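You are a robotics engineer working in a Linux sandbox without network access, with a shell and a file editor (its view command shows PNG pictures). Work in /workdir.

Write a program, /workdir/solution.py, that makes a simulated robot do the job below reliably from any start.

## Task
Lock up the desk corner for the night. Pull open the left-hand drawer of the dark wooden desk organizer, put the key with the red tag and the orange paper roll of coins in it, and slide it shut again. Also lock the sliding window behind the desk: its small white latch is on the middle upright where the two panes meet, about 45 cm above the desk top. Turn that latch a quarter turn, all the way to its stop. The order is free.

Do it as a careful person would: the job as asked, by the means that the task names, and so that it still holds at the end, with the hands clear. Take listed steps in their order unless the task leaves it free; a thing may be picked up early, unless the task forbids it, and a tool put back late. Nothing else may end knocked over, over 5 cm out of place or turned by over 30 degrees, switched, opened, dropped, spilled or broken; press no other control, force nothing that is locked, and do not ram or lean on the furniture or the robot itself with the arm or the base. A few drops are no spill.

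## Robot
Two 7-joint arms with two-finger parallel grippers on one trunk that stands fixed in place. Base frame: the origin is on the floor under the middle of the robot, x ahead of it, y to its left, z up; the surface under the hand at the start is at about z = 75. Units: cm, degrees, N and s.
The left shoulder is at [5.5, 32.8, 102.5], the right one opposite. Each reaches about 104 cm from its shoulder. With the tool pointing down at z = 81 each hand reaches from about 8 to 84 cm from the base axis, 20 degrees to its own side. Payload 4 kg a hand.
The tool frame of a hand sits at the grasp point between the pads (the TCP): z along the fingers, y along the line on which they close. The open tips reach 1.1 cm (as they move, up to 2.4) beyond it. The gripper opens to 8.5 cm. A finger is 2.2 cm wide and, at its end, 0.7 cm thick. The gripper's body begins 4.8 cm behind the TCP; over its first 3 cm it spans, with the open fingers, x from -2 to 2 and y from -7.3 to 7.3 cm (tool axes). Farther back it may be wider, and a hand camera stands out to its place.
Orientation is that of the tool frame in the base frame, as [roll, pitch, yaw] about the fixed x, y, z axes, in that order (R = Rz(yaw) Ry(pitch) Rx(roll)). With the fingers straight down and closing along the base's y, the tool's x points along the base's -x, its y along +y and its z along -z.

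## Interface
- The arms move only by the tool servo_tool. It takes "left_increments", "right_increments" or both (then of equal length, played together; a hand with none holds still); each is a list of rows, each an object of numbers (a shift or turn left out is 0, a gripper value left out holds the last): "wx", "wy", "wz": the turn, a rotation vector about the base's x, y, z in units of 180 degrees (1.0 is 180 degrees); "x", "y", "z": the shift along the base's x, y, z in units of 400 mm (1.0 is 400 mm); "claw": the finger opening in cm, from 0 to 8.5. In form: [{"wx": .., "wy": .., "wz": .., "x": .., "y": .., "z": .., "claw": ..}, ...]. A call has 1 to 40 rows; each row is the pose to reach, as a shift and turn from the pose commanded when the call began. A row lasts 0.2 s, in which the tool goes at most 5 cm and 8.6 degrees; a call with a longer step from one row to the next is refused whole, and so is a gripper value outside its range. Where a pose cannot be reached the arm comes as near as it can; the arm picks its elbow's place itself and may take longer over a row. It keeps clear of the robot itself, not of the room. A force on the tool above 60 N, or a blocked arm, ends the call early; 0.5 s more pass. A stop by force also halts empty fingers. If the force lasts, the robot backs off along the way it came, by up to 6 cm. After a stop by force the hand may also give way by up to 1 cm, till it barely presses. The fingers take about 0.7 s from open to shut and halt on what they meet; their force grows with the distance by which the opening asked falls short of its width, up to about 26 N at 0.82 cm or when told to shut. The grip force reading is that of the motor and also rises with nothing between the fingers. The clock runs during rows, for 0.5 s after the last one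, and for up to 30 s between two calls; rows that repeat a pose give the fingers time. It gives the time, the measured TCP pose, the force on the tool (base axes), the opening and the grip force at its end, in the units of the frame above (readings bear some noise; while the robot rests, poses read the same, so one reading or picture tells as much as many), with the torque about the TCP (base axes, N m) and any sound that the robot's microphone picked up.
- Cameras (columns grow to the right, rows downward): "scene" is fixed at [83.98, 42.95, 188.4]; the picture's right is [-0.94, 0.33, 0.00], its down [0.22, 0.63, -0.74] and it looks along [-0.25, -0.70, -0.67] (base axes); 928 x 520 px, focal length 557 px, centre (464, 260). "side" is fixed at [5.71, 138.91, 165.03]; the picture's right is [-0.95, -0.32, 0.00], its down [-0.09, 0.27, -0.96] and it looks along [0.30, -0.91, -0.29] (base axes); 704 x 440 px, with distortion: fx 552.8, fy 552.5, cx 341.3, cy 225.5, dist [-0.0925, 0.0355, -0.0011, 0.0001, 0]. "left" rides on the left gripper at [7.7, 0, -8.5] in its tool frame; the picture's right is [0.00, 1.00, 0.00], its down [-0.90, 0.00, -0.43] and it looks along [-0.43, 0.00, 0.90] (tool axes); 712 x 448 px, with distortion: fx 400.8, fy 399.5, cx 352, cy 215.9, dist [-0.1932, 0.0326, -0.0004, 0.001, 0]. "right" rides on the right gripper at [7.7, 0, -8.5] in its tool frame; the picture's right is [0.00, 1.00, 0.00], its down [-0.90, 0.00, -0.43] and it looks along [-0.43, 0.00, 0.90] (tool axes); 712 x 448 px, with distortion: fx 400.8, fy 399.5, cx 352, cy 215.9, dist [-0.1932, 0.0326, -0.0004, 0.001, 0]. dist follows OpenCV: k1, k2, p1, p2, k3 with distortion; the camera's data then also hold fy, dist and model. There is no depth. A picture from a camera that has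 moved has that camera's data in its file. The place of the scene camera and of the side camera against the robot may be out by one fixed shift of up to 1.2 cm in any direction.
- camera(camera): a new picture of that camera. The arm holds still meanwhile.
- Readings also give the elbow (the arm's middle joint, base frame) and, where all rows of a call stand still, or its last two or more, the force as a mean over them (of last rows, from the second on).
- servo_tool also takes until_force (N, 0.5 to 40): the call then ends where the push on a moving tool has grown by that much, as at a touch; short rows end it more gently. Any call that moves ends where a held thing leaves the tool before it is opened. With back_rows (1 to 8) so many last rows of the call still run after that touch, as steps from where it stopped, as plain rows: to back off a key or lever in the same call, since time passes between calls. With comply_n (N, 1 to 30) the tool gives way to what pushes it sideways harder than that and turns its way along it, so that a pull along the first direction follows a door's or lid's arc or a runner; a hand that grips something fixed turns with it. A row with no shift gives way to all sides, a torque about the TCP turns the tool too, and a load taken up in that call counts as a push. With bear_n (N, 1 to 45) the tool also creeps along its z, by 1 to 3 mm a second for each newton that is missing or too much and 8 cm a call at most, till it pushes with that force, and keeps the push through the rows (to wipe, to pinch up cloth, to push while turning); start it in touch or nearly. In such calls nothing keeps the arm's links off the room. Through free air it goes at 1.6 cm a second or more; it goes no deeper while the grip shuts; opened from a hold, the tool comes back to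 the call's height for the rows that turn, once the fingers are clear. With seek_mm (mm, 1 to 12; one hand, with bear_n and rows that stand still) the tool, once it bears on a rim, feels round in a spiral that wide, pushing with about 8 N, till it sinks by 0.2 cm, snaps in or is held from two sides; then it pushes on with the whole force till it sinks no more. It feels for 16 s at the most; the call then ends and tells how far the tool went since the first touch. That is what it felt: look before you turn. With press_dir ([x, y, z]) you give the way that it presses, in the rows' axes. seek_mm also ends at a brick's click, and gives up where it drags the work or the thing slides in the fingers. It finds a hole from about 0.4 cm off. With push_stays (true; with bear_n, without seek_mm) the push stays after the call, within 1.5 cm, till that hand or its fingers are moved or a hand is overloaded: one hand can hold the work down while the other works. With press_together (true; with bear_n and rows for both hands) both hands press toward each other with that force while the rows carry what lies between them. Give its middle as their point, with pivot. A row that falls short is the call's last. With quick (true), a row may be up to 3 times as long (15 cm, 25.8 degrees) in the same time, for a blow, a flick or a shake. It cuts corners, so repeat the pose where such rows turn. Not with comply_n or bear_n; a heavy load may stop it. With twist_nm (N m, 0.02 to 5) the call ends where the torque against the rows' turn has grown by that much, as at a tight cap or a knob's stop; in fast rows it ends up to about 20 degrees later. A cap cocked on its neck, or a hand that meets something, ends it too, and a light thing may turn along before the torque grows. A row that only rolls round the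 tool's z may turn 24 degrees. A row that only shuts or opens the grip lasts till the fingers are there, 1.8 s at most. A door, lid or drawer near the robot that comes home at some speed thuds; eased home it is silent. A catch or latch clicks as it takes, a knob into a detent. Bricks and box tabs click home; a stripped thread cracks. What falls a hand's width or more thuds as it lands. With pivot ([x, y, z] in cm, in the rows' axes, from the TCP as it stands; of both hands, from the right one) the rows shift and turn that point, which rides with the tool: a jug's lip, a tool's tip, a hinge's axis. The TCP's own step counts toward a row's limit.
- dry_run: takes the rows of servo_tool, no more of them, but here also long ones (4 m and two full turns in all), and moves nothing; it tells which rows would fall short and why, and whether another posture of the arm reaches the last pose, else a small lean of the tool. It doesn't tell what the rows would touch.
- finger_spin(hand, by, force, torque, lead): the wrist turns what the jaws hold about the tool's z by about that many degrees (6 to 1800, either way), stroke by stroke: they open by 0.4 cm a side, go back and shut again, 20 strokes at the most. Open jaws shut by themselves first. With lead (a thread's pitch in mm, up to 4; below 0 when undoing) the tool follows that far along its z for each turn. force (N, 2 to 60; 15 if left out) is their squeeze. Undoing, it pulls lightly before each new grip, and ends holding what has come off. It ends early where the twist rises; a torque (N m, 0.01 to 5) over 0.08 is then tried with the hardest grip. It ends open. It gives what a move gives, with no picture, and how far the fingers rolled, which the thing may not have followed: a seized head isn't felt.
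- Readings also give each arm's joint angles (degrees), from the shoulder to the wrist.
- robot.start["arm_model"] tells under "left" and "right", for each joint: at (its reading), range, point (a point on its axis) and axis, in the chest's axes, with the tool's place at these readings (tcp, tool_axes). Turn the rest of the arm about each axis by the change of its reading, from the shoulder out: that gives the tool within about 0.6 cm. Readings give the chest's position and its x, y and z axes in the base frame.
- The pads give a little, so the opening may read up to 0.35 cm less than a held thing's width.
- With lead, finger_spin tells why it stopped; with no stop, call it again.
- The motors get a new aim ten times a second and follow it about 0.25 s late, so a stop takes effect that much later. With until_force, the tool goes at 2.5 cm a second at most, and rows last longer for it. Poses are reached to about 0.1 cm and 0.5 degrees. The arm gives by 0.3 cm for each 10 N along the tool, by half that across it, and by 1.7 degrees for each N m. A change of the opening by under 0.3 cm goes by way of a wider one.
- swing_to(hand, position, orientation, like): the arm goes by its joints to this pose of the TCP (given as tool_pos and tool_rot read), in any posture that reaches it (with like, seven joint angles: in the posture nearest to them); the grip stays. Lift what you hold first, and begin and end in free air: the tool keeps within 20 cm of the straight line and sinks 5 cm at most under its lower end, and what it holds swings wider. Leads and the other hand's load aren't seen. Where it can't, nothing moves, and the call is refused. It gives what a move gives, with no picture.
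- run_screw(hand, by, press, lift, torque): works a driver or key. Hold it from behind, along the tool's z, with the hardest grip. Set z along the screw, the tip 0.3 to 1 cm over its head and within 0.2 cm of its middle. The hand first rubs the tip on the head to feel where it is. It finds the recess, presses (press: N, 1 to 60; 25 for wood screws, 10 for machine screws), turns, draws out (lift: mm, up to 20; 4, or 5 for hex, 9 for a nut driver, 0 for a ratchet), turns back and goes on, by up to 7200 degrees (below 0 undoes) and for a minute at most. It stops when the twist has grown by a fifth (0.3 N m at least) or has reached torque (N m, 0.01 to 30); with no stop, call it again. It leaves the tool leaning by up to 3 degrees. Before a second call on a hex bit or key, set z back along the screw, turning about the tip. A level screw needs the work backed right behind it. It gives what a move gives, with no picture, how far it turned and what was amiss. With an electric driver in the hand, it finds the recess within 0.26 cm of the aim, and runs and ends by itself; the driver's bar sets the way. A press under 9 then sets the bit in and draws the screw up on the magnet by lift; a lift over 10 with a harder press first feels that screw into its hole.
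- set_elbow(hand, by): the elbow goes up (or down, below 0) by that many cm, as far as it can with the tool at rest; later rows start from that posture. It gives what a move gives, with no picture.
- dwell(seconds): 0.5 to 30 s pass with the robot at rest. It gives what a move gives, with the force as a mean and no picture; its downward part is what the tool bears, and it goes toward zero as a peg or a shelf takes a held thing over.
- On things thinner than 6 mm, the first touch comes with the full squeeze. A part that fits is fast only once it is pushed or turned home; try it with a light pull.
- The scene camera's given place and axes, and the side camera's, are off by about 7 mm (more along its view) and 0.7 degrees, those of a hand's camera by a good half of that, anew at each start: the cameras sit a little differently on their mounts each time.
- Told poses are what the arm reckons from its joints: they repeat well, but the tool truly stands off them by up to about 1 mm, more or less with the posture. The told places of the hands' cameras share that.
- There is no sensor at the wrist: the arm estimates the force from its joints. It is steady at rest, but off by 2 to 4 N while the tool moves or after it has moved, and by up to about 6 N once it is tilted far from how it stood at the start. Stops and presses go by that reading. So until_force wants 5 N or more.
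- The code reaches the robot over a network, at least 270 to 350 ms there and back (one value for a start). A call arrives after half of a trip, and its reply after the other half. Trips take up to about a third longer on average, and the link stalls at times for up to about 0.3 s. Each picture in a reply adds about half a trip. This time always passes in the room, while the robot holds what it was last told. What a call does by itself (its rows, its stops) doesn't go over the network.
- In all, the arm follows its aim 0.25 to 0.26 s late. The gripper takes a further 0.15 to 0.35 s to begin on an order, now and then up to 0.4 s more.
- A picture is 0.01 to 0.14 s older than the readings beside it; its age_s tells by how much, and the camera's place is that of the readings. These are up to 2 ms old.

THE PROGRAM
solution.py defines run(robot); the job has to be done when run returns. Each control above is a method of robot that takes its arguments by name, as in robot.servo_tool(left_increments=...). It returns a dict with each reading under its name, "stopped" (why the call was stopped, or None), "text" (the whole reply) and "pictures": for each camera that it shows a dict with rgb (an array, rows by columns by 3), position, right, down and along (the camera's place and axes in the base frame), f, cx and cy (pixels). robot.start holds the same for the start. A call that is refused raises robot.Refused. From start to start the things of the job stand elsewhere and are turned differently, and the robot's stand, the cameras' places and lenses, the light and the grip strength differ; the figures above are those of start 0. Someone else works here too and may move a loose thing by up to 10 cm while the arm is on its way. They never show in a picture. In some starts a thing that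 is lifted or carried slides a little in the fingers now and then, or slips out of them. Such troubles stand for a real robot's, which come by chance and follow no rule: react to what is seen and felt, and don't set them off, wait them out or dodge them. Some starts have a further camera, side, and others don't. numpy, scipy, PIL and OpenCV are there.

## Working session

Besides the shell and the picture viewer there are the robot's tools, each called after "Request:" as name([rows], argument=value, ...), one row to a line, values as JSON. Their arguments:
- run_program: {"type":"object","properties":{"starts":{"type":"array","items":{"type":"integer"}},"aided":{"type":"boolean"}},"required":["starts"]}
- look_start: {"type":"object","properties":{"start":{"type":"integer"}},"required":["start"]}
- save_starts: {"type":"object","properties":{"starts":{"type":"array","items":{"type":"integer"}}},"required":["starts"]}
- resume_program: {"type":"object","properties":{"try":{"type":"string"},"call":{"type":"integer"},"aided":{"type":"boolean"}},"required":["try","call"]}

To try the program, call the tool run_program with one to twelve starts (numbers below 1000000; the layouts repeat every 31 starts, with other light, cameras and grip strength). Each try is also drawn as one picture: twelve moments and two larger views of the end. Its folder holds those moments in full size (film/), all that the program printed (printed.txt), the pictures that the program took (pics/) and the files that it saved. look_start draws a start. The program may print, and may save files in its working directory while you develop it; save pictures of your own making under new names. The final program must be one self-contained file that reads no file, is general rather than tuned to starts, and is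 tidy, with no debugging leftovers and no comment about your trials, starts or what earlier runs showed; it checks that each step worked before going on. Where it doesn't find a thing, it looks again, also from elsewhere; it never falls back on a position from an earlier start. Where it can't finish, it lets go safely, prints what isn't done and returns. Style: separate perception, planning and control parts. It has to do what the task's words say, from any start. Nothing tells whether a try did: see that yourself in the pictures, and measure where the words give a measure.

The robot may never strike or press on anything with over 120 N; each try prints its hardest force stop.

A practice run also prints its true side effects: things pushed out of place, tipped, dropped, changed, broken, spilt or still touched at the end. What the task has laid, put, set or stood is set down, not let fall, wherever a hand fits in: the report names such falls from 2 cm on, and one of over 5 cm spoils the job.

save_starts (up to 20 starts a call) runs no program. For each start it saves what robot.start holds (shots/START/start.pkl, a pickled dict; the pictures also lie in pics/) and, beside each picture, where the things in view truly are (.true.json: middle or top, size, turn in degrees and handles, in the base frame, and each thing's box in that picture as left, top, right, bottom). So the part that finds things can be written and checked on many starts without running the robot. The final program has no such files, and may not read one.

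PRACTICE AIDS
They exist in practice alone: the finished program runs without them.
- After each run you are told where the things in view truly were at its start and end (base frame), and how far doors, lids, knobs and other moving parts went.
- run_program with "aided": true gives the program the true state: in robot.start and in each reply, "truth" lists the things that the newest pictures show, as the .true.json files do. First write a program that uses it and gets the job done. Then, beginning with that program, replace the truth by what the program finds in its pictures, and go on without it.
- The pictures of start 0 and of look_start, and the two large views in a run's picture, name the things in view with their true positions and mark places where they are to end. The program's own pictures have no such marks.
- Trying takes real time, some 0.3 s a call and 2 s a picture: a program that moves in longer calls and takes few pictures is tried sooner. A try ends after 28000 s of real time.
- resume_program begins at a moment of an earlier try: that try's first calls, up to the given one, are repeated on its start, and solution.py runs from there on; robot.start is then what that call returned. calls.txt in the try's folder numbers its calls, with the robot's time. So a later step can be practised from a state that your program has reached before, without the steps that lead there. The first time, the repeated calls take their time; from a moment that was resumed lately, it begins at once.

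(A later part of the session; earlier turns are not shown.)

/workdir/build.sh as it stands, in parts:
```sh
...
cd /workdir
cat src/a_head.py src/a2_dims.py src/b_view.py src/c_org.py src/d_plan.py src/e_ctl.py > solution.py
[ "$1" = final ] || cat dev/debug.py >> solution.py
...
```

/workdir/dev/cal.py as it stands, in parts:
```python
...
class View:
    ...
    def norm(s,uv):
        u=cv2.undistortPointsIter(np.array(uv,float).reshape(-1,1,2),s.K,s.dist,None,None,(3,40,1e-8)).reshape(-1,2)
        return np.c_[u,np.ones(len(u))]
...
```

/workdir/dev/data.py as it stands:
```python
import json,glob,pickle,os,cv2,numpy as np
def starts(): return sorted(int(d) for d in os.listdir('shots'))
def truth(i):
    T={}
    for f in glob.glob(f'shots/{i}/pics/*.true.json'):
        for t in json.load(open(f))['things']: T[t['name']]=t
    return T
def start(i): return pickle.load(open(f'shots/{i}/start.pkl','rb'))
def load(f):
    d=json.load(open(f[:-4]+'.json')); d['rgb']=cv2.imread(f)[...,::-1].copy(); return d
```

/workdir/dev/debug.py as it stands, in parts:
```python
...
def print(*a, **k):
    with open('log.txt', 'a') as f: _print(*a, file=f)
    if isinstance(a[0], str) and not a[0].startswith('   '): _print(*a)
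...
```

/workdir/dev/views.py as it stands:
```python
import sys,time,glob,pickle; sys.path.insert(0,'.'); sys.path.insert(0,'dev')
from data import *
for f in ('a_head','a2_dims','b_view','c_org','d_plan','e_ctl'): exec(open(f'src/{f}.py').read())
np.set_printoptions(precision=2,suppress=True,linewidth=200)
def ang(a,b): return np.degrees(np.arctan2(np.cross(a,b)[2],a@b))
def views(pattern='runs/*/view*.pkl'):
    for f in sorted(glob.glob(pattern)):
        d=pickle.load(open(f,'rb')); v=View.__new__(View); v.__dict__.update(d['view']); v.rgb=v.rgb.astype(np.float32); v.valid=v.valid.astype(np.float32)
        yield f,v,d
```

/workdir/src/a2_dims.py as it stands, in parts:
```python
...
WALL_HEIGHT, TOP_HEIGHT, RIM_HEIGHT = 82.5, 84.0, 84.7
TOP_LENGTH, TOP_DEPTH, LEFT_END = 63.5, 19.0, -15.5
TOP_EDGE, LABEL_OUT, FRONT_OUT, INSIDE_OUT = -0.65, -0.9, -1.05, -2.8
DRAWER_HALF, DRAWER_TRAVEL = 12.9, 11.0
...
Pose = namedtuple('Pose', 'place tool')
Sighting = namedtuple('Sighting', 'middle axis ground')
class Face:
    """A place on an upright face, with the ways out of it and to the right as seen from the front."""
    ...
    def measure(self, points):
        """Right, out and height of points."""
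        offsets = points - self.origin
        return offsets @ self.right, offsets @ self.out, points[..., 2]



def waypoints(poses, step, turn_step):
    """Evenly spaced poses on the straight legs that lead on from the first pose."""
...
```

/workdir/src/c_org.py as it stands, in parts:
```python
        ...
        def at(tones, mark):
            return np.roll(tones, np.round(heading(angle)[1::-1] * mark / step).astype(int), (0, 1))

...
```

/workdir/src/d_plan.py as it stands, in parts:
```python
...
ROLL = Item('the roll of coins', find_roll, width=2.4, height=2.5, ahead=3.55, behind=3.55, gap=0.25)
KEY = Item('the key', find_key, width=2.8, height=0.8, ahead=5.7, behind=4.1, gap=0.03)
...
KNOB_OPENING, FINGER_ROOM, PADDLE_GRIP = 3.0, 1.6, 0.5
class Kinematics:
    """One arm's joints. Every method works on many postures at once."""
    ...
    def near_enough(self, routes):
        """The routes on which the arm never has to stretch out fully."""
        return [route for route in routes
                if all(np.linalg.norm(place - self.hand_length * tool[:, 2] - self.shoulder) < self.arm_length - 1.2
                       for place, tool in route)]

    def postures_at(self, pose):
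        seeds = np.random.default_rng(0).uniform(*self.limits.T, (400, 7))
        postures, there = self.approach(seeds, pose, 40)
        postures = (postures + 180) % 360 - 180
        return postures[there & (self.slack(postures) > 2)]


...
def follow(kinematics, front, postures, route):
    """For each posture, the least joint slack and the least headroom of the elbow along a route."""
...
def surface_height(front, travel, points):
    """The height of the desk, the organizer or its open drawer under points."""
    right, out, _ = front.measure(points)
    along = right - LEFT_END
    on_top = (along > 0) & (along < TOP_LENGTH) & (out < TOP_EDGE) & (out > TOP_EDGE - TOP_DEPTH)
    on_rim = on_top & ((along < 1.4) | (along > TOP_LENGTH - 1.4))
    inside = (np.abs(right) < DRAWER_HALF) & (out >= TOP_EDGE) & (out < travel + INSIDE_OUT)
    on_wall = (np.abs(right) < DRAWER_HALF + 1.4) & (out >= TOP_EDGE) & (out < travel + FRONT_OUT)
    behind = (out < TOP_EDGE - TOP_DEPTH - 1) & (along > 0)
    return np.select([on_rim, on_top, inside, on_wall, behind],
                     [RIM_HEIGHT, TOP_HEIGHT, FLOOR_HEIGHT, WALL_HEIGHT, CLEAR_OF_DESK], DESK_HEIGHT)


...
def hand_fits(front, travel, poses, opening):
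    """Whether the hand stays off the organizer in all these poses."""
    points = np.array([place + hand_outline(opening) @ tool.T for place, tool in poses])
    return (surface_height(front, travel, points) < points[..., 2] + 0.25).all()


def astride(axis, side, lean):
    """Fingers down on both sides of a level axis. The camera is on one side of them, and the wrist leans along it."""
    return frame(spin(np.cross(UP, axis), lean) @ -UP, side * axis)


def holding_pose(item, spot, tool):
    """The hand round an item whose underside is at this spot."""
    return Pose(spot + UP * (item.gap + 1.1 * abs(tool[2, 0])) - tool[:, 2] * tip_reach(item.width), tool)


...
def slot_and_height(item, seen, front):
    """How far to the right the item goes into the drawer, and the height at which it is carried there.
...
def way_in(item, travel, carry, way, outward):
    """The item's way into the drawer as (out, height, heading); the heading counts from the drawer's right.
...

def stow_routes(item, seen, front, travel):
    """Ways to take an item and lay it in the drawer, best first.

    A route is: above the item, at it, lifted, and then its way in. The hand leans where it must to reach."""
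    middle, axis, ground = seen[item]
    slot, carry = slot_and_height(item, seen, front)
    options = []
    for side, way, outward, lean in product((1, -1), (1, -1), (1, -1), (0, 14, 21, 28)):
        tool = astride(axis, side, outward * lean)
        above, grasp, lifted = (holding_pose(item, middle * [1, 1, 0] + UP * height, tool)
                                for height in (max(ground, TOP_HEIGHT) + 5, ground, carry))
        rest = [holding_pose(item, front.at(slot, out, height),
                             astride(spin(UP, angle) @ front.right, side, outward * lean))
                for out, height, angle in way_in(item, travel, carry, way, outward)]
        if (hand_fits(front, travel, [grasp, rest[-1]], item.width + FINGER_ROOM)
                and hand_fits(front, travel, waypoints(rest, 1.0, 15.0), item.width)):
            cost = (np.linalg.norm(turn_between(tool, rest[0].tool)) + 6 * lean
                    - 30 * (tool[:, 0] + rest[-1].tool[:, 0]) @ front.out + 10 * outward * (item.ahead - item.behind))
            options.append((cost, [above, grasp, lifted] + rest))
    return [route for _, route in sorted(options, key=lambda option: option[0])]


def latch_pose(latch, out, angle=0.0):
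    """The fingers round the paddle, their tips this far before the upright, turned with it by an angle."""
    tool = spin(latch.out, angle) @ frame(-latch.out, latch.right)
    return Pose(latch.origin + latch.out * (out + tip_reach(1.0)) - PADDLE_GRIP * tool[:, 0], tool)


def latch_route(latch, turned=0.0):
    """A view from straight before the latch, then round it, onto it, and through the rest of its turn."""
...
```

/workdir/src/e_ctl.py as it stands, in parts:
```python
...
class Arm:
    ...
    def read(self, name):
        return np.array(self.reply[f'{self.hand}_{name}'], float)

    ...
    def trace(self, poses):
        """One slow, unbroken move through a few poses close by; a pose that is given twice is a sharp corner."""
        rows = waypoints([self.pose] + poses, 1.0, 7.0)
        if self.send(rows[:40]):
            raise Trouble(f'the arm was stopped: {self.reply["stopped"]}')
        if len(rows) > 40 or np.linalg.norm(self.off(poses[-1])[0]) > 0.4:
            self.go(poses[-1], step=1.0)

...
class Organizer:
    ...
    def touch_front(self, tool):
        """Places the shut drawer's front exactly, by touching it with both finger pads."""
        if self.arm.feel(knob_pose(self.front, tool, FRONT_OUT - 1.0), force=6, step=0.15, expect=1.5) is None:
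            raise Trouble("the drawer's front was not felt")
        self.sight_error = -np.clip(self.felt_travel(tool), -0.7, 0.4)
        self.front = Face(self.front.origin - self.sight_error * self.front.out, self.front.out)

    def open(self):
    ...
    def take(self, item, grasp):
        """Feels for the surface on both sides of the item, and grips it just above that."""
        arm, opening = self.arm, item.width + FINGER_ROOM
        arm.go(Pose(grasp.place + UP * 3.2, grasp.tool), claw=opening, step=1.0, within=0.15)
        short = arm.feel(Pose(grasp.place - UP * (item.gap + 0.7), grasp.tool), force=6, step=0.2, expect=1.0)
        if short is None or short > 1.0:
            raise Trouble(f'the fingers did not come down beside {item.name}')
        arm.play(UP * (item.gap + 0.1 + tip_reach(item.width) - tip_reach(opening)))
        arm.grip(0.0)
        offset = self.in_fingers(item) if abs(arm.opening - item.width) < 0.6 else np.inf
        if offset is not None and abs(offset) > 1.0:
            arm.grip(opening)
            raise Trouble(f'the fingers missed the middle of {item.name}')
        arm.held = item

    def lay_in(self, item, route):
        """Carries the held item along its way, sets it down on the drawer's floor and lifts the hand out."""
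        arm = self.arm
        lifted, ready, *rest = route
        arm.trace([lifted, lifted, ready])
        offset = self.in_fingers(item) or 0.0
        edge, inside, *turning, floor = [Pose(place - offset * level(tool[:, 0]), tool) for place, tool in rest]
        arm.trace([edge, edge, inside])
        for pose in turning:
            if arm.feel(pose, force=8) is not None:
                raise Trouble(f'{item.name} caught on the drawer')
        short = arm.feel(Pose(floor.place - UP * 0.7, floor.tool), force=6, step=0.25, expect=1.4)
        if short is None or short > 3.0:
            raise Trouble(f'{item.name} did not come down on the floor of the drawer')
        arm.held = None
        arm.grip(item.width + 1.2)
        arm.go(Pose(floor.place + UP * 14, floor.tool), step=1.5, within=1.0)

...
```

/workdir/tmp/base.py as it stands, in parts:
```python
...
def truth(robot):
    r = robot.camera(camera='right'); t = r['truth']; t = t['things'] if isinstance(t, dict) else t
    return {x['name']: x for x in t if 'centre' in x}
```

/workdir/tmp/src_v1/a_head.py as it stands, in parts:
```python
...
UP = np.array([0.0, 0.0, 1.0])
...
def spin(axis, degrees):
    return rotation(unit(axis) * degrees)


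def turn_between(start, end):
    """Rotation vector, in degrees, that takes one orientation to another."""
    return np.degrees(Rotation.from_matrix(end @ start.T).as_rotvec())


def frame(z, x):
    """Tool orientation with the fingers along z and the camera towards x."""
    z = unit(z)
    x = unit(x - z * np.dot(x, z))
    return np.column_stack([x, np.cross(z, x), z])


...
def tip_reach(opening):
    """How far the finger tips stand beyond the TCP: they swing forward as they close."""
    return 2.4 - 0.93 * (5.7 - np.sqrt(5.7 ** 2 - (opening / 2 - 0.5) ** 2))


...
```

View /workdir/runs/018_start8/film/06_102s.png

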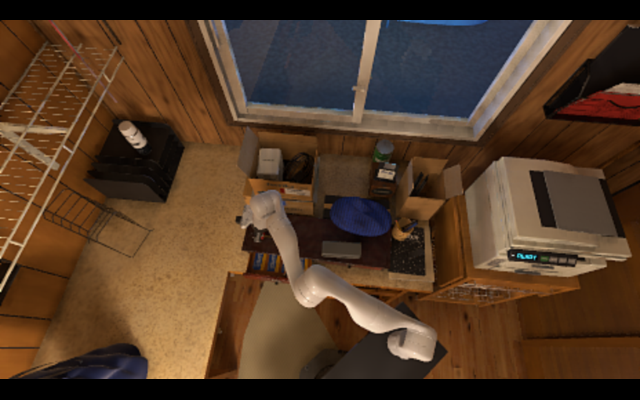

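```bash
cd /workdir && python3 - <<'EOF'
def sub(path, old, new, count=1):
    s=open(path).read()
    assert old in s, (path, old[:60])
    open(path,'w').write(s.replace(old,new,count))
P='src/e_ctl.py'
sub(P,"FRONT_OUT - 1.0), force=6, step=0.15, expect=1.5)","FRONT_OUT - 1.6), force=6, step=0.15, expect=2.1)")
sub(P,"""(item.gap + 0.7), grasp.tool), force=6, step=0.2, expect=1.0)
        if short is None or short > 1.0:""","""(item.gap + 1.4), grasp.tool), force=6, step=0.2, expect=1.7)
        if short is None or short > 1.7:""")
sub(P,"""UP * 0.7, floor.tool), force=6, step=0.25, expect=1.4)
        if short is None or short > 3.0:""","""UP * 1.4, floor.tool), force=6, step=0.25, expect=2.0)
        if short is None or short > 3.8:""")
sub(P,"""        lifted, ready, *rest = route
        arm.trace([lifted, lifted, ready])""","""        lifted, across, ready, *rest = route
        arm.trace([lifted, lifted, across, ready])""")
P='src/d_plan.py'
sub(P,"behind = (out < TOP_EDGE - TOP_DEPTH - 1) & (along > 0)","behind = out < TOP_EDGE - TOP_DEPTH - 2.6")
sub(P,'''def astride(axis, side, lean):
    """Fingers down on both sides of a level axis. The camera is on one side of them, and the wrist leans along it."""
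    return frame(spin(np.cross(UP, axis), lean) @ -UP, side * axis)
''','''def astride(axis, side, lean, bank=0.0):
    """Fingers down on both sides of a level axis, the camera at one end; the wrist leans along it and banks across."""
    return spin(axis, bank) @ frame(spin(np.cross(UP, axis), lean) @ -UP, side * axis)
''')
sub(P,'''    return Pose(spot + UP * (item.gap + 1.1 * abs(tool[2, 0])) - tool[:, 2] * tip_reach(item.width), tool)
''','''    corner = np.abs(tool[2, :2]) @ [1.1, item.width / 2 + 0.75]
    return Pose(spot + UP * (item.gap + corner) - tool[:, 2] * tip_reach(item.width), tool)
''')
s=open(P).read()
a=s.index('def stow_routes'); b=s.index('def latch_pose')
s=s[:a]+'''def stow_routes(item, seen, front, travel):
    """Ways to take an item and lay it in the drawer, best first.

    A route is: above the item, at it, lifted, across to the free part of the top, and then its way in.
    The hand leans or banks where it must to reach the item or to keep off what stands behind the organizer."""
    middle, axis, ground = seen[item]
    right, out, _ = front.measure(middle)
    slot, carry = slot_and_height(item, seen, front)
    spots = [front.at(right, out, height) for height in (max(ground, TOP_HEIGHT) + 5, ground, carry)]
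    spots.append(front.at(min(right, DRAWER_HALF - 1), out, carry))
    options = []
    for side, way, outward, lean in product((1, -1), (1, -1), (1, -1), (0, 14, 21, 28)):
        inward = [holding_pose(item, front.at(slot, ahead, height),
                               astride(spin(UP, angle) @ front.right, side, outward * lean))
                  for ahead, height, angle in way_in(item, travel, carry, way, outward)]
        for bank in (0, 8, -8):
            tool = astride(axis, side, outward * lean, bank)
            route = [holding_pose(item, spot, tool) for spot in spots] + inward
            if (hand_fits(front, travel, [route[1], route[-1]], item.width + FINGER_ROOM)
                    and hand_fits(front, travel, waypoints(route[2:], 1.0, 15.0), item.width)):
                cost = (np.linalg.norm(turn_between(tool, inward[0].tool)) + 6 * lean + 20 * abs(bank)
                        - 30 * (tool[:, 0] + inward[-1].tool[:, 0]) @ front.out
                        + 10 * outward * (item.ahead - item.behind))
                options.append((cost, route))
                break
    return [route for _, route in sorted(options, key=lambda option: option[0])]


'''+s[b:]
open(P,'w').write(s)
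EOF
cat > dev/t_cover.py <<'EOF'
exec(open('dev/views.py').read())
# for a grid of item places and headings: is there a route that some posture can follow?
for i in map(int,sys.argv[1:]):
    s=start(i); T=truth(i); d=T['stamp drawer']; F=Face(d['handles'][0],d['axis']); K=Kinematics(s,'right')
    print('start',i)
    for item,rs,angs in ((KEY,(-10,-5,0),(0,25,-25)),(ROLL,(-8,0,8,18),(0,45,90,135))):
        for n in (-3,-8,-13,-15,-16.5,-18):
            line=f'{item.name[4:8]} n={n:5}'
            for r in rs:
                line+=f' | r={r}:'
                for a in angs:
                    ax=spin(UP,a)@F.right
                    al=stow_routes(item,{item:Sighting(F.at(r,n,84+item.height/2),ax,84.)},F,10.9); routes=K.near_enough(al)[:6]
                    ok='-' if not al else 'x'
                    for rt in routes:
                        P=K.postures_at(rt[0])[:40]
                        if len(P):
                            sl,ro=follow(K,F,P,rt)
                            if ((sl>6)&(ro>0)).any(): ok=f"{np.degrees(np.arccos(-rt[1].tool[2,2])):.0f}"; break
                    line+=f' {ok:>2}'
            print(line)
EOF
timeout 560 python3 dev/t_cover.py 1 2
```

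```text
start 1
key n=   -3 | r=-10: 14 14 14 | r=-5:  0  0  0 | r=0:  0  0  0
key n=   -8 | r=-10: 14 14 14 | r=-5:  0  0  0 | r=0:  0  0  0
key n=  -13 | r=-10: 14 21 14 | r=-5: 14 14 14 | r=0:  0  0  0
key n=  -15 | r=-10: 14 16 14 | r=-5: 14  8 14 | r=0:  0  0  0
key n=-16.5 | r=-10: 16  x 21 | r=-5: 16  x 21 | r=0:  8 16 21
key n=  -18 | r=-10:  -  x 29 | r=-5:  -  x 29 | r=0:  -  x 29
roll n=   -3 | r=-8:  0  0  0  0 | r=0:  0  0  0  0 | r=8:  0  0  0  0 | r=18:  0  0  0  0
roll n=   -8 | r=-8: 14 14 14 14 | r=0:  0  0  0  0 | r=8:  0  0  0  0 | r=18:  0  0  0  0
roll n=  -13 | r=-8: 14 29 14 14 | r=0:  0  0  0  0 | r=8:  0  0  0  0 | r=18:  0  0  0  0
roll n=  -15 | r=-8: 14  x 21 14 | r=0:  0  0  0  0 | r=8:  0  0  0  0 | r=18:  0  0  0  0
roll n=-16.5 | r=-8: 16  x 21 14 | r=0:  8  8 14 14 | r=8:  8 14 14 14 | r=18:  8 14 14 14
roll n=  -18 | r=-8:  -  x 21 21 | r=0:  - 16 14 21 | r=8:  - 21 14 21 | r=18:  - 21 14 21
start 2
key n=   -3 | r=-10: 14 14 14 | r=-5: 14 14 14 | r=0:  0  0  0
key n=   -8 | r=-10: 14 28 14 | r=-5: 14 14 14 | r=0:  0  0  0
key n=  -13 | r=-10: 21 22 21 | r=-5: 14 21 14 | r=0: 14 14 14
key n=  -15 | r=-10: 28  x 21 | r=-5: 14 16 14 | r=0: 14  8 14
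key n=-16.5 | r=-10: 22  x 21 | r=-5: 16  x 21 | r=0: 16  x 21
key n=  -18 | r=-10:  -  x 29 | r=-5:  -  x 29 | r=0:  -  x 29
roll n=   -3 | r=-8: 14 21 21 14 | r=0:  0  0  0  0 | r=8:  0  0  0  0 | r=18:  0  0  0  0
roll n=   -8 | r=-8: 14  x 28 14 | r=0:  0  0  0  0 | r=8:  0  0  0  0 | r=18:  0  0  0  0
roll n=  -13 | r=-8: 21  x  x 21 | r=0: 14 21 14 14 | r=8:  0  0  0  0 | r=18:  0  0  0  0
roll n=  -15 | r=-8: 21  x  x 21 | r=0: 14  x 14 14 | r=8:  0  0  0  0 | r=18:  0  0  0  0
roll n=-16.5 | r=-8: 22  x  x 21 | r=0: 16  8 14 14 | r=8:  8 14 14 14 | r=18:  8 14 14 14
roll n=  -18 | r=-8:  -  x  x 21 | r=0:  -  x 14 21 | r=8:  - 21 14 21 | r=18:  - 21 14 21
```

```bash
cd /workdir && cat build.sh && ./build.sh && wc -l solution.py && ls runs | tail -20 && cat src/a_head.py src/a2_dims.py
```

```text
#!/bin/bash
cd /workdir
cat src/a_head.py src/a2_dims.py src/b_view.py src/c_org.py src/d_plan.py src/e_ctl.py > solution.py
[ "$1" = final ] || cat dev/debug.py >> solution.py
python3 -c "import ast;ast.parse(open('solution.py').read())" && wc -l solution.py
1397 solution.py
1397 solution.py
010_start1
011_start1
011_start2
011_start3
011_start4
012_start4
013_start4
014_start4
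015_start4
016_start4
017_start2
017_start5
017_start6
017_start7
018_start10
018_start11
018_start12
018_start13
018_start8
018_start9
"""Lock up the desk corner: key and coin roll into the left drawer, drawer shut, window latched.

The file has four parts: geometry, perception, planning and control. Units are cm, degrees and N.
"""
import warnings
from collections import namedtuple
from itertools import combinations, product

import cv2
import numpy as np
from scipy import ndimage
from scipy.optimize import minimize
from scipy.spatial.transform import Rotation

# ======================================================================================
# Geometry
# ======================================================================================

UP = np.array([0.0, 0.0, 1.0])
OPEN = 8.5
CAMERA_PLACE, CAMERA_SIGHT = np.array([7.7, 0.0, -8.5]), np.array([-0.43, 0.0, 0.9])


def unit(v):
    v = np.asarray(v, float)
    return v / np.linalg.norm(v)


def level(v):
    """The horizontal unit vector along v."""
    return unit([v[0], v[1], 0.0])


def heading(degrees):
    return np.array([np.cos(np.radians(degrees)), np.sin(np.radians(degrees)), 0.0])


def rotation(turn):
    """The matrix of a rotation vector in degrees."""
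    return Rotation.from_rotvec(np.radians(turn)).as_matrix()


def spin(axis, degrees):
    return rotation(unit(axis) * degrees)


def turn_between(start, end):
    """Rotation vector, in degrees, that takes one orientation to another."""
    return np.degrees(Rotation.from_matrix(end @ start.T).as_rotvec())


def frame(z, x):
    """Tool orientation with the fingers along z and the camera towards x."""
    z = unit(z)
    x = unit(x - z * np.dot(x, z))
    return np.column_stack([x, np.cross(z, x), z])


def from_angles(angles):
    return Rotation.from_euler('xyz', angles, degrees=True).as_matrix()


def to_angles(orientation):
    with warnings.catch_warnings():
        warnings.simplefilter('ignore')
        return Rotation.from_matrix(orientation).as_euler('xyz', degrees=True)


def tip_reach(opening):
    """How far the finger tips stand beyond the TCP: they swing forward as they close."""
    return 2.4 - 0.93 * (5.7 - np.sqrt(5.7 ** 2 - (opening / 2 - 0.5) ** 2))


def span(low, high, step):
    return np.arange(low, high + step / 2, step)


# The organizer. "Right" and "out" count from the tip of the shut left drawer's knob, as seen from the front.
DESK_HEIGHT, FLOOR_HEIGHT, KNOB_HEIGHT, LABEL_HEIGHT = 75.0, 76.6, 78.9, 80.95
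WALL_HEIGHT, TOP_HEIGHT, RIM_HEIGHT = 82.5, 84.0, 84.7
TOP_LENGTH, TOP_DEPTH, LEFT_END = 63.5, 19.0, -15.5
TOP_EDGE, LABEL_OUT, FRONT_OUT, INSIDE_OUT = -0.65, -0.9, -1.05, -2.8
DRAWER_HALF, DRAWER_TRAVEL = 12.9, 11.0
ROLL_RADIUS = 1.22
# Heights that clear what stands on the organizer, and behind or beside it.
CLEAR_OF_TOP, CLEAR_OF_DESK = 94.0, 112.0
# The window's latch: a paddle that points left from the middle of the upright while it is open.
LATCH_HEIGHT, UPRIGHT_WIDTH = DESK_HEIGHT + 45, 4.2
PADDLE_STANDOFF, PADDLE_THICKNESS, PADDLE_DEPTH = 1.45, 0.9, 1.6

Pose = namedtuple('Pose', 'place tool')
Sighting = namedtuple('Sighting', 'middle axis ground')


class Face:
    """A place on an upright face, with the ways out of it and to the right as seen from the front."""

    def __init__(self, origin, out):
        self.origin, self.out = np.asarray(origin, float), level(out)
        self.right = np.cross(UP, self.out)

    def at(self, right, out, height):
        return (self.origin + right * self.right + out * self.out) * [1, 1, 0] + height * UP

    def measure(self, points):
        """Right, out and height of points."""
        offsets = points - self.origin
        return offsets @ self.right, offsets @ self.out, points[..., 2]



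def waypoints(poses, step, turn_step):
    """Evenly spaced poses on the straight legs that lead on from the first pose."""
    points = []
    for start, end in zip(poses, poses[1:]):
        shift, turn = end.place - start.place, turn_between(start.tool, end.tool)
        count = int(max(np.linalg.norm(shift) / step, np.linalg.norm(turn) / turn_step)) + 1
        points += [Pose(start.place + shift * share, rotation(turn * share) @ start.tool)
                   for share in np.arange(1, count + 1) / count]
    return points


def off_line(points, start, end):
    """How far points are from the straight stretch between two places."""
    line = end - start
    share = np.sum((points - start) * line, -1) / (np.sum(line * line, -1) + 1e-9)
    return np.linalg.norm(points - start - np.clip(share, 0, 1)[..., None] * line, axis=-1)
```

```bash
cd /workdir && cat src/d_plan.py
```

```text
# ======================================================================================
# Planning
# ======================================================================================

# `ahead` and `behind` are an item's ends along its axis; `gap` is how far over its underside the finger tips stay.
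Item = namedtuple('Item', 'name find width height ahead behind gap')
ROLL = Item('the roll of coins', find_roll, width=2.4, height=2.5, ahead=3.55, behind=3.55, gap=0.25)
KEY = Item('the key', find_key, width=2.8, height=0.8, ahead=5.7, behind=4.1, gap=0.03)
ITEMS = (ROLL, KEY)

# The opening for the knob and the latch, the room left round an item, and how far from its pivot the latch is held.
KNOB_OPENING, FINGER_ROOM, PADDLE_GRIP = 3.0, 1.6, 0.5


class Kinematics:
    """One arm's joints. Every method works on many postures at once."""

    def __init__(self, start, hand):
        model = start['arm_model'][hand]
        chest, origin = np.array(start['chest axes']).T, np.array(start['chest position'])
        self.rest, self.limits = np.array(model['at']), np.array(model['range'])
        self.points = np.array(model['point']) @ chest.T + origin
        self.axes = np.array([unit(axis) for axis in model['axis']]) @ chest.T
        self.tcp = chest @ np.array(model['tcp']) + origin
        self.tool = from_angles(start[f'{hand}_tool_rot'])
        self.shoulder, elbow, wrist = self.points[[1, 3, 5]]
        self.arm_length = np.linalg.norm(elbow - self.shoulder) + np.linalg.norm(wrist - elbow)
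        self.hand_length = np.linalg.norm(self.tcp - wrist)

    def forward(self, postures):
        """TCPs, tool orientations, and the joints' places and axes."""
        turned, moved = np.tile(np.eye(3), (len(postures), 1, 1)), np.zeros((len(postures), 3))
        joints, axes = [], []
        for point, axis, angles in zip(self.points, self.axes, np.radians(postures - self.rest).T):
            joints.append(turned @ point + moved)
            axes.append(turned @ axis)
            turned = turned @ Rotation.from_rotvec(angles[:, None] * axis).as_matrix()
            moved = joints[-1] - turned @ point
        return turned @ self.tcp + moved, turned @ self.tool, np.stack(joints, 1), np.stack(axes, 1)

    def approach(self, postures, pose, steps):
        """The postures after some steps towards a pose, and whether they have got there."""
        for step in range(steps + 1):
            tcp, tool, joints, axes = self.forward(postures)
            turn = Rotation.from_matrix(pose.tool @ tool.transpose(0, 2, 1)).as_rotvec()
            error = np.hstack([pose.place - tcp, 30 * turn])
            if step == steps:
                return postures, np.linalg.norm(error, axis=1) < 0.2
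            effect = np.concatenate([np.cross(axes, tcp[:, None] - joints), 30 * axes], 2)
            weights = np.linalg.solve(effect.transpose(0, 2, 1) @ effect + np.eye(6), error[..., None])
            change = np.degrees(effect @ weights)[..., 0]
            postures = postures + change * np.minimum(1, 25 / (np.abs(change).max(1, keepdims=True) + 1e-9))

    def slack(self, postures):
        """Degrees to the nearest joint limit."""
        return np.minimum(postures - self.limits[:, 0], self.limits[:, 1] - postures).min(1)

    def near_enough(self, routes):
        """The routes on which the arm never has to stretch out fully."""
        return [route for route in routes
                if all(np.linalg.norm(place - self.hand_length * tool[:, 2] - self.shoulder) < self.arm_length - 1.2
                       for place, tool in route)]

    def postures_at(self, pose):
        seeds = np.random.default_rng(0).uniform(*self.limits.T, (400, 7))
        postures, there = self.approach(seeds, pose, 40)
        postures = (postures + 180) % 360 - 180
        return postures[there & (self.slack(postures) > 2)]


def headroom(front, points, radii):
    """How far balls round these points stay above the heights that are known to be free."""
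    right, out, height = front.measure(points)
    right, out = right + radii, out - radii
    free = np.select([out < -TOP_DEPTH - 32, (right > LEFT_END + TOP_LENGTH + 16) & (out < 14),
                      out < -TOP_DEPTH - 2, out < 14],
                     [CLEAR_OF_DESK + 60, CLEAR_OF_DESK + 15, CLEAR_OF_DESK, CLEAR_OF_TOP], DESK_HEIGHT + 5)
    return (height - radii - free).min(1)


def follow(kinematics, front, postures, route):
    """For each posture, the least joint slack and the least headroom of the elbow along a route."""
    slack, room = kinematics.slack(postures), np.full(len(postures), np.inf)
    for pose in waypoints(route, 4.0, 10.0):
        postures, there = kinematics.approach(postures, pose, 3)
        slack = np.minimum(slack, np.where(there, kinematics.slack(postures), -90))
        joints = kinematics.forward(postures)[2]
        forearm = np.stack([joints[:, 3], (joints[:, 3] + joints[:, 5]) / 2], 1)
        room = np.minimum(room, headroom(front, forearm, np.array([7.0, 6.0])))
    return slack, room


def swing_margins(kinematics, front, start, postures):
    """For a swing to each posture, the arm's least headroom, and how well the hand keeps to the straight line."""
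    first, last = kinematics.forward(start[None])[0], kinematics.forward(postures)[0]
    room, line = np.full((2, len(postures)), np.inf)
    for share in span(0.05, 0.95, 0.05):
        tcp, tool, joints, _ = kinematics.forward(start + (postures - start) * share)
        parts = np.stack([tcp, tcp - 11 * tool[:, :, 2], joints[:, 5], joints[:, 3]], 1)
        room = np.minimum(room, headroom(front, parts, np.array([4.0, 9.0, 6.0, 7.0])))
        sunk = np.minimum(first[:, 2], last[:, 2]) - tcp[:, 2]
        line = np.minimum.reduce([line, 20 - off_line(tcp, first, last), 5 - sunk])
    return room, line


def route_in_reach(kinematics, front, posture, pose, routes):
    """The first of the routes that the arm can follow from where it is, or None."""
    for route in routes:
        slack, room = follow(kinematics, front, posture[None], [pose] + route)
        if slack[0] > 6 and room[0] > 0:
            return route
    return None


def swings_for(kinematics, front, posture, stations, routes):
    """Ways to swing to one of the stations and follow one of the routes, best first: (route, pose, posture)."""
    options = []
    for station, (rank, route) in product(stations, enumerate(routes)):
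        pose = Pose(station, route[0].tool)
        postures = kinematics.postures_at(pose)
        if not len(postures):
            continue
        slack, room = follow(kinematics, front, postures, [pose] + route)
        swing_room, line = swing_margins(kinematics, front, posture, postures)
        score = (3 * np.minimum(slack, 20) + 8 * np.minimum(slack, 8) + 3 * np.minimum(room, 15)
                 + 8 * np.minimum(swing_room, 2) + 4 * np.minimum(line, 1)
                 - 5 * rank - 0.08 * np.abs(postures - posture).sum(1))
        usable = [i for i in np.argsort(-score) if slack[i] > 0 and min(room[i], swing_room[i]) > -4]
        options += [(score[i], route, pose, postures[i]) for i in usable[:12:3]]
    return [option[1:] for option in sorted(options, key=lambda option: -option[0])]


def station_for(front, shoulder):
    """A place high before the organizer, as near its left drawer as a hand that points down can get."""
    right, out, _ = front.measure(shoulder)
    sideways = np.sqrt(max(44 ** 2 - (out - 8) ** 2, 0))
    return front.at(np.clip(4.0, right - sideways, right + sideways), 8, CLEAR_OF_DESK + 2)


def leaning(front, tilt, bank=0.0):
    """Fingers down, tilted towards the organizer and banked to its right; the camera is on the near side."""
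    return spin(front.out, bank) @ frame(spin(front.right, tilt) @ -UP, front.out)


def viewpoint(target, tool, distance):
    """The pose from which the hand's camera has the target in the middle of its picture."""
    return Pose(target - tool @ (CAMERA_PLACE + distance * CAMERA_SIGHT), tool)


def lookouts(front):
    """Places from which to look over the top and into the open drawer, each as a choice of one-pose routes."""
    cameras = ((3, 6.5, 112, -5), (3, 5.5, 109, 5), (0, 7, 105, -8), (13, 3, 110, 0), (-6, 8, 108, 10),
               (8, 18, 118, 5))
    return [[[Pose(front.at(right, out, height) - tool @ CAMERA_PLACE, tool)]
             for tool in (leaning(front, tilt, bank) for bank in (0, 10, -10))]
            for right, out, height, tilt in cameras]


def knob_pose(front, tool, out, up=0.0):
    """The fingers on both sides of the knob's line, with the corners of the pads this far out."""
    return Pose(front.at(0, out, KNOB_HEIGHT - 0.5 + up) - tool @ [-1.1, 0, 2.4], tool)


def drawer_routes(front, start, end):
    """Ways down to the knob, along with it from one travel to another, and up again; best first."""
    tools = [leaning(front, *lean) for lean in ((20, 0), (20, 10), (20, -10), (30, 0), (17, 16), (17, -16))]
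    return [[knob_pose(front, tool, start + 2, 7), knob_pose(front, tool, start + 0.3),
             knob_pose(front, tool, end + 0.3), knob_pose(front, tool, end + 2, 7)] for tool in tools]


def surface_height(front, travel, points):
    """The height of the desk, the organizer or its open drawer under points."""
    right, out, _ = front.measure(points)
    along = right - LEFT_END
    on_top = (along > 0) & (along < TOP_LENGTH) & (out < TOP_EDGE) & (out > TOP_EDGE - TOP_DEPTH)
    on_rim = on_top & ((along < 1.4) | (along > TOP_LENGTH - 1.4))
    inside = (np.abs(right) < DRAWER_HALF) & (out >= TOP_EDGE) & (out < travel + INSIDE_OUT)
    on_wall = (np.abs(right) < DRAWER_HALF + 1.4) & (out >= TOP_EDGE) & (out < travel + FRONT_OUT)
    behind = out < TOP_EDGE - TOP_DEPTH - 2.6
    return np.select([on_rim, on_top, inside, on_wall, behind],
                     [RIM_HEIGHT, TOP_HEIGHT, FLOOR_HEIGHT, WALL_HEIGHT, CLEAR_OF_DESK], DESK_HEIGHT)


def hand_outline(opening):
    """Points on the edges of the hand that come nearest to things below it, in the tool's frame."""
    half, tip = opening / 2, tip_reach(opening)
    finger = np.array([(1.1, half, tip), (1.1, half + 0.75, tip), (0.9, half + 1.3, tip - 1.2),
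                       (1.6, half + 2.2, tip - 4.1), (1.6, half + 3.05, tip - 4.8), (2.0, 6.9, -7.0)])
    finger = np.linspace(finger[:-1], finger[1:], 6).reshape(-1, 3)
    half_hand = np.vstack([finger, finger * [-1, 1, 1], [(10.0, 2.1, -8.0), (-6.5, 3.0, -8.0), (8.0, 4.6, -14.0)]])
    return np.vstack([half_hand, half_hand * [1, -1, 1]])


def hand_fits(front, travel, poses, opening):
    """Whether the hand stays off the organizer in all these poses."""
    points = np.array([place + hand_outline(opening) @ tool.T for place, tool in poses])
    return (surface_height(front, travel, points) < points[..., 2] + 0.25).all()


def astride(axis, side, lean, bank=0.0):
    """Fingers down on both sides of a level axis, the camera at one end; the wrist leans along it and banks across."""
    return spin(axis, bank) @ frame(spin(np.cross(UP, axis), lean) @ -UP, side * axis)


def holding_pose(item, spot, tool):
    """The hand round an item whose underside is at this spot."""
    corner = np.abs(tool[2, :2]) @ [1.1, item.width / 2 + 0.75]
    return Pose(spot + UP * (item.gap + corner) - tool[:, 2] * tip_reach(item.width), tool)


def spine(item, sighting):
    """Points along an item from end to end."""
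    return sighting.middle + np.linspace(-item.behind, item.ahead, 9)[:, None] * sighting.axis


def slot_and_height(item, seen, front):
    """How far to the right the item goes into the drawer, and the height at which it is carried there.

    It takes the nearest free place, and stays low, so that it would hardly fall if it slipped."""
    start, height = seen[item].middle, TOP_HEIGHT + 0.6
    slots = span(-6.5, 6.5, 0.5)
    cost = np.abs(slots - front.measure(start)[0])
    others = {other: spine(other, seen[other]) for other in seen if other is not item}
    for other, points in others.items():
        if seen[other].ground == FLOOR_HEIGHT:
            cost += 20 * np.maximum(6.5 - np.abs(slots[:, None] - front.measure(points)[0]).min(1), 0)
    slot = slots[cost.argmin()]
    for other, points in others.items():
        passing = off_line(points, start, front.at(slot, TOP_EDGE - 2, start[2])).min()
        if seen[other].ground == TOP_HEIGHT and passing < item.ahead + other.width / 2 + 1:
            height += other.height
    return slot, height + (RIM_HEIGHT - TOP_HEIGHT) * (seen[item].ground < TOP_HEIGHT)


def way_in(item, travel, carry, way, outward):
    """The item's way into the drawer as (out, height, heading); the heading counts from the drawer's right.

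    It goes crosswise over the top's edge and straight down into the mouth. Inside it is turned lengthwise,
    so that the fingers have room to open; the key is longer than the mouth, and one end goes under the top."""
    wall = travel + INSIDE_OUT
    mouth, inside = (TOP_EDGE + wall) / 2, FLOOR_HEIGHT + 3.7
    end = min(wall - 0.8 - (item.ahead if outward > 0 else item.behind), mouth)
    crosswise, turn = 90 - 90 * way, -90 * way * outward
    return [(TOP_EDGE - 3.4, carry, crosswise), (TOP_EDGE + 2.6, TOP_HEIGHT + 0.5, crosswise),
            (mouth + 0.3, inside, crosswise), (min(end + 1.4, mouth + 0.2), inside, crosswise + turn / 2),
            (end, inside - 0.3, crosswise + turn), (end, FLOOR_HEIGHT, crosswise + turn)]


def stow_routes(item, seen, front, travel):
    """Ways to take an item and lay it in the drawer, best first.

    A route is: above the item, at it, lifted, across to the free part of the top, and then its way in.
    The hand leans or banks where it must to reach the item or to keep off what stands behind the organizer."""
    middle, axis, ground = seen[item]
    right, out, _ = front.measure(middle)
    slot, carry = slot_and_height(item, seen, front)
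    spots = [front.at(right, out, height) for height in (max(ground, TOP_HEIGHT) + 5, ground, carry)]
    spots.append(front.at(min(right, DRAWER_HALF - 1), out, carry))
    options = []
    for side, way, outward, lean in product((1, -1), (1, -1), (1, -1), (0, 14, 21, 28)):
        inward = [holding_pose(item, front.at(slot, ahead, height),
                               astride(spin(UP, angle) @ front.right, side, outward * lean))
                  for ahead, height, angle in way_in(item, travel, carry, way, outward)]
        for bank in (0, 8, -8):
            tool = astride(axis, side, outward * lean, bank)
            route = [holding_pose(item, spot, tool) for spot in spots] + inward
            if (hand_fits(front, travel, [route[1], route[-1]], item.width + FINGER_ROOM)
                    and hand_fits(front, travel, waypoints(route[2:], 1.0, 15.0), item.width)):
                cost = (np.linalg.norm(turn_between(tool, inward[0].tool)) + 6 * lean + 20 * abs(bank)
                        - 30 * (tool[:, 0] + inward[-1].tool[:, 0]) @ front.out
                        + 10 * outward * (item.ahead - item.behind))
                options.append((cost, route))
                break
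    return [route for _, route in sorted(options, key=lambda option: option[0])]


def latch_pose(latch, out, angle=0.0):
    """The fingers round the paddle, their tips this far before the upright, turned with it by an angle."""
    tool = spin(latch.out, angle) @ frame(-latch.out, latch.right)
    return Pose(latch.origin + latch.out * (out + tip_reach(1.0)) - PADDLE_GRIP * tool[:, 0], tool)


def latch_route(latch, turned=0.0):
    """A view from straight before the latch, then round it, onto it, and through the rest of its turn."""
    return [Pose(latch.origin + latch.out * 9 - UP * 1.0, frame(-latch.out, UP)), latch_pose(latch, 6.0, turned),
            latch_pose(latch, 0.0, turned), latch_pose(latch, 1.0, 100.0)]
```

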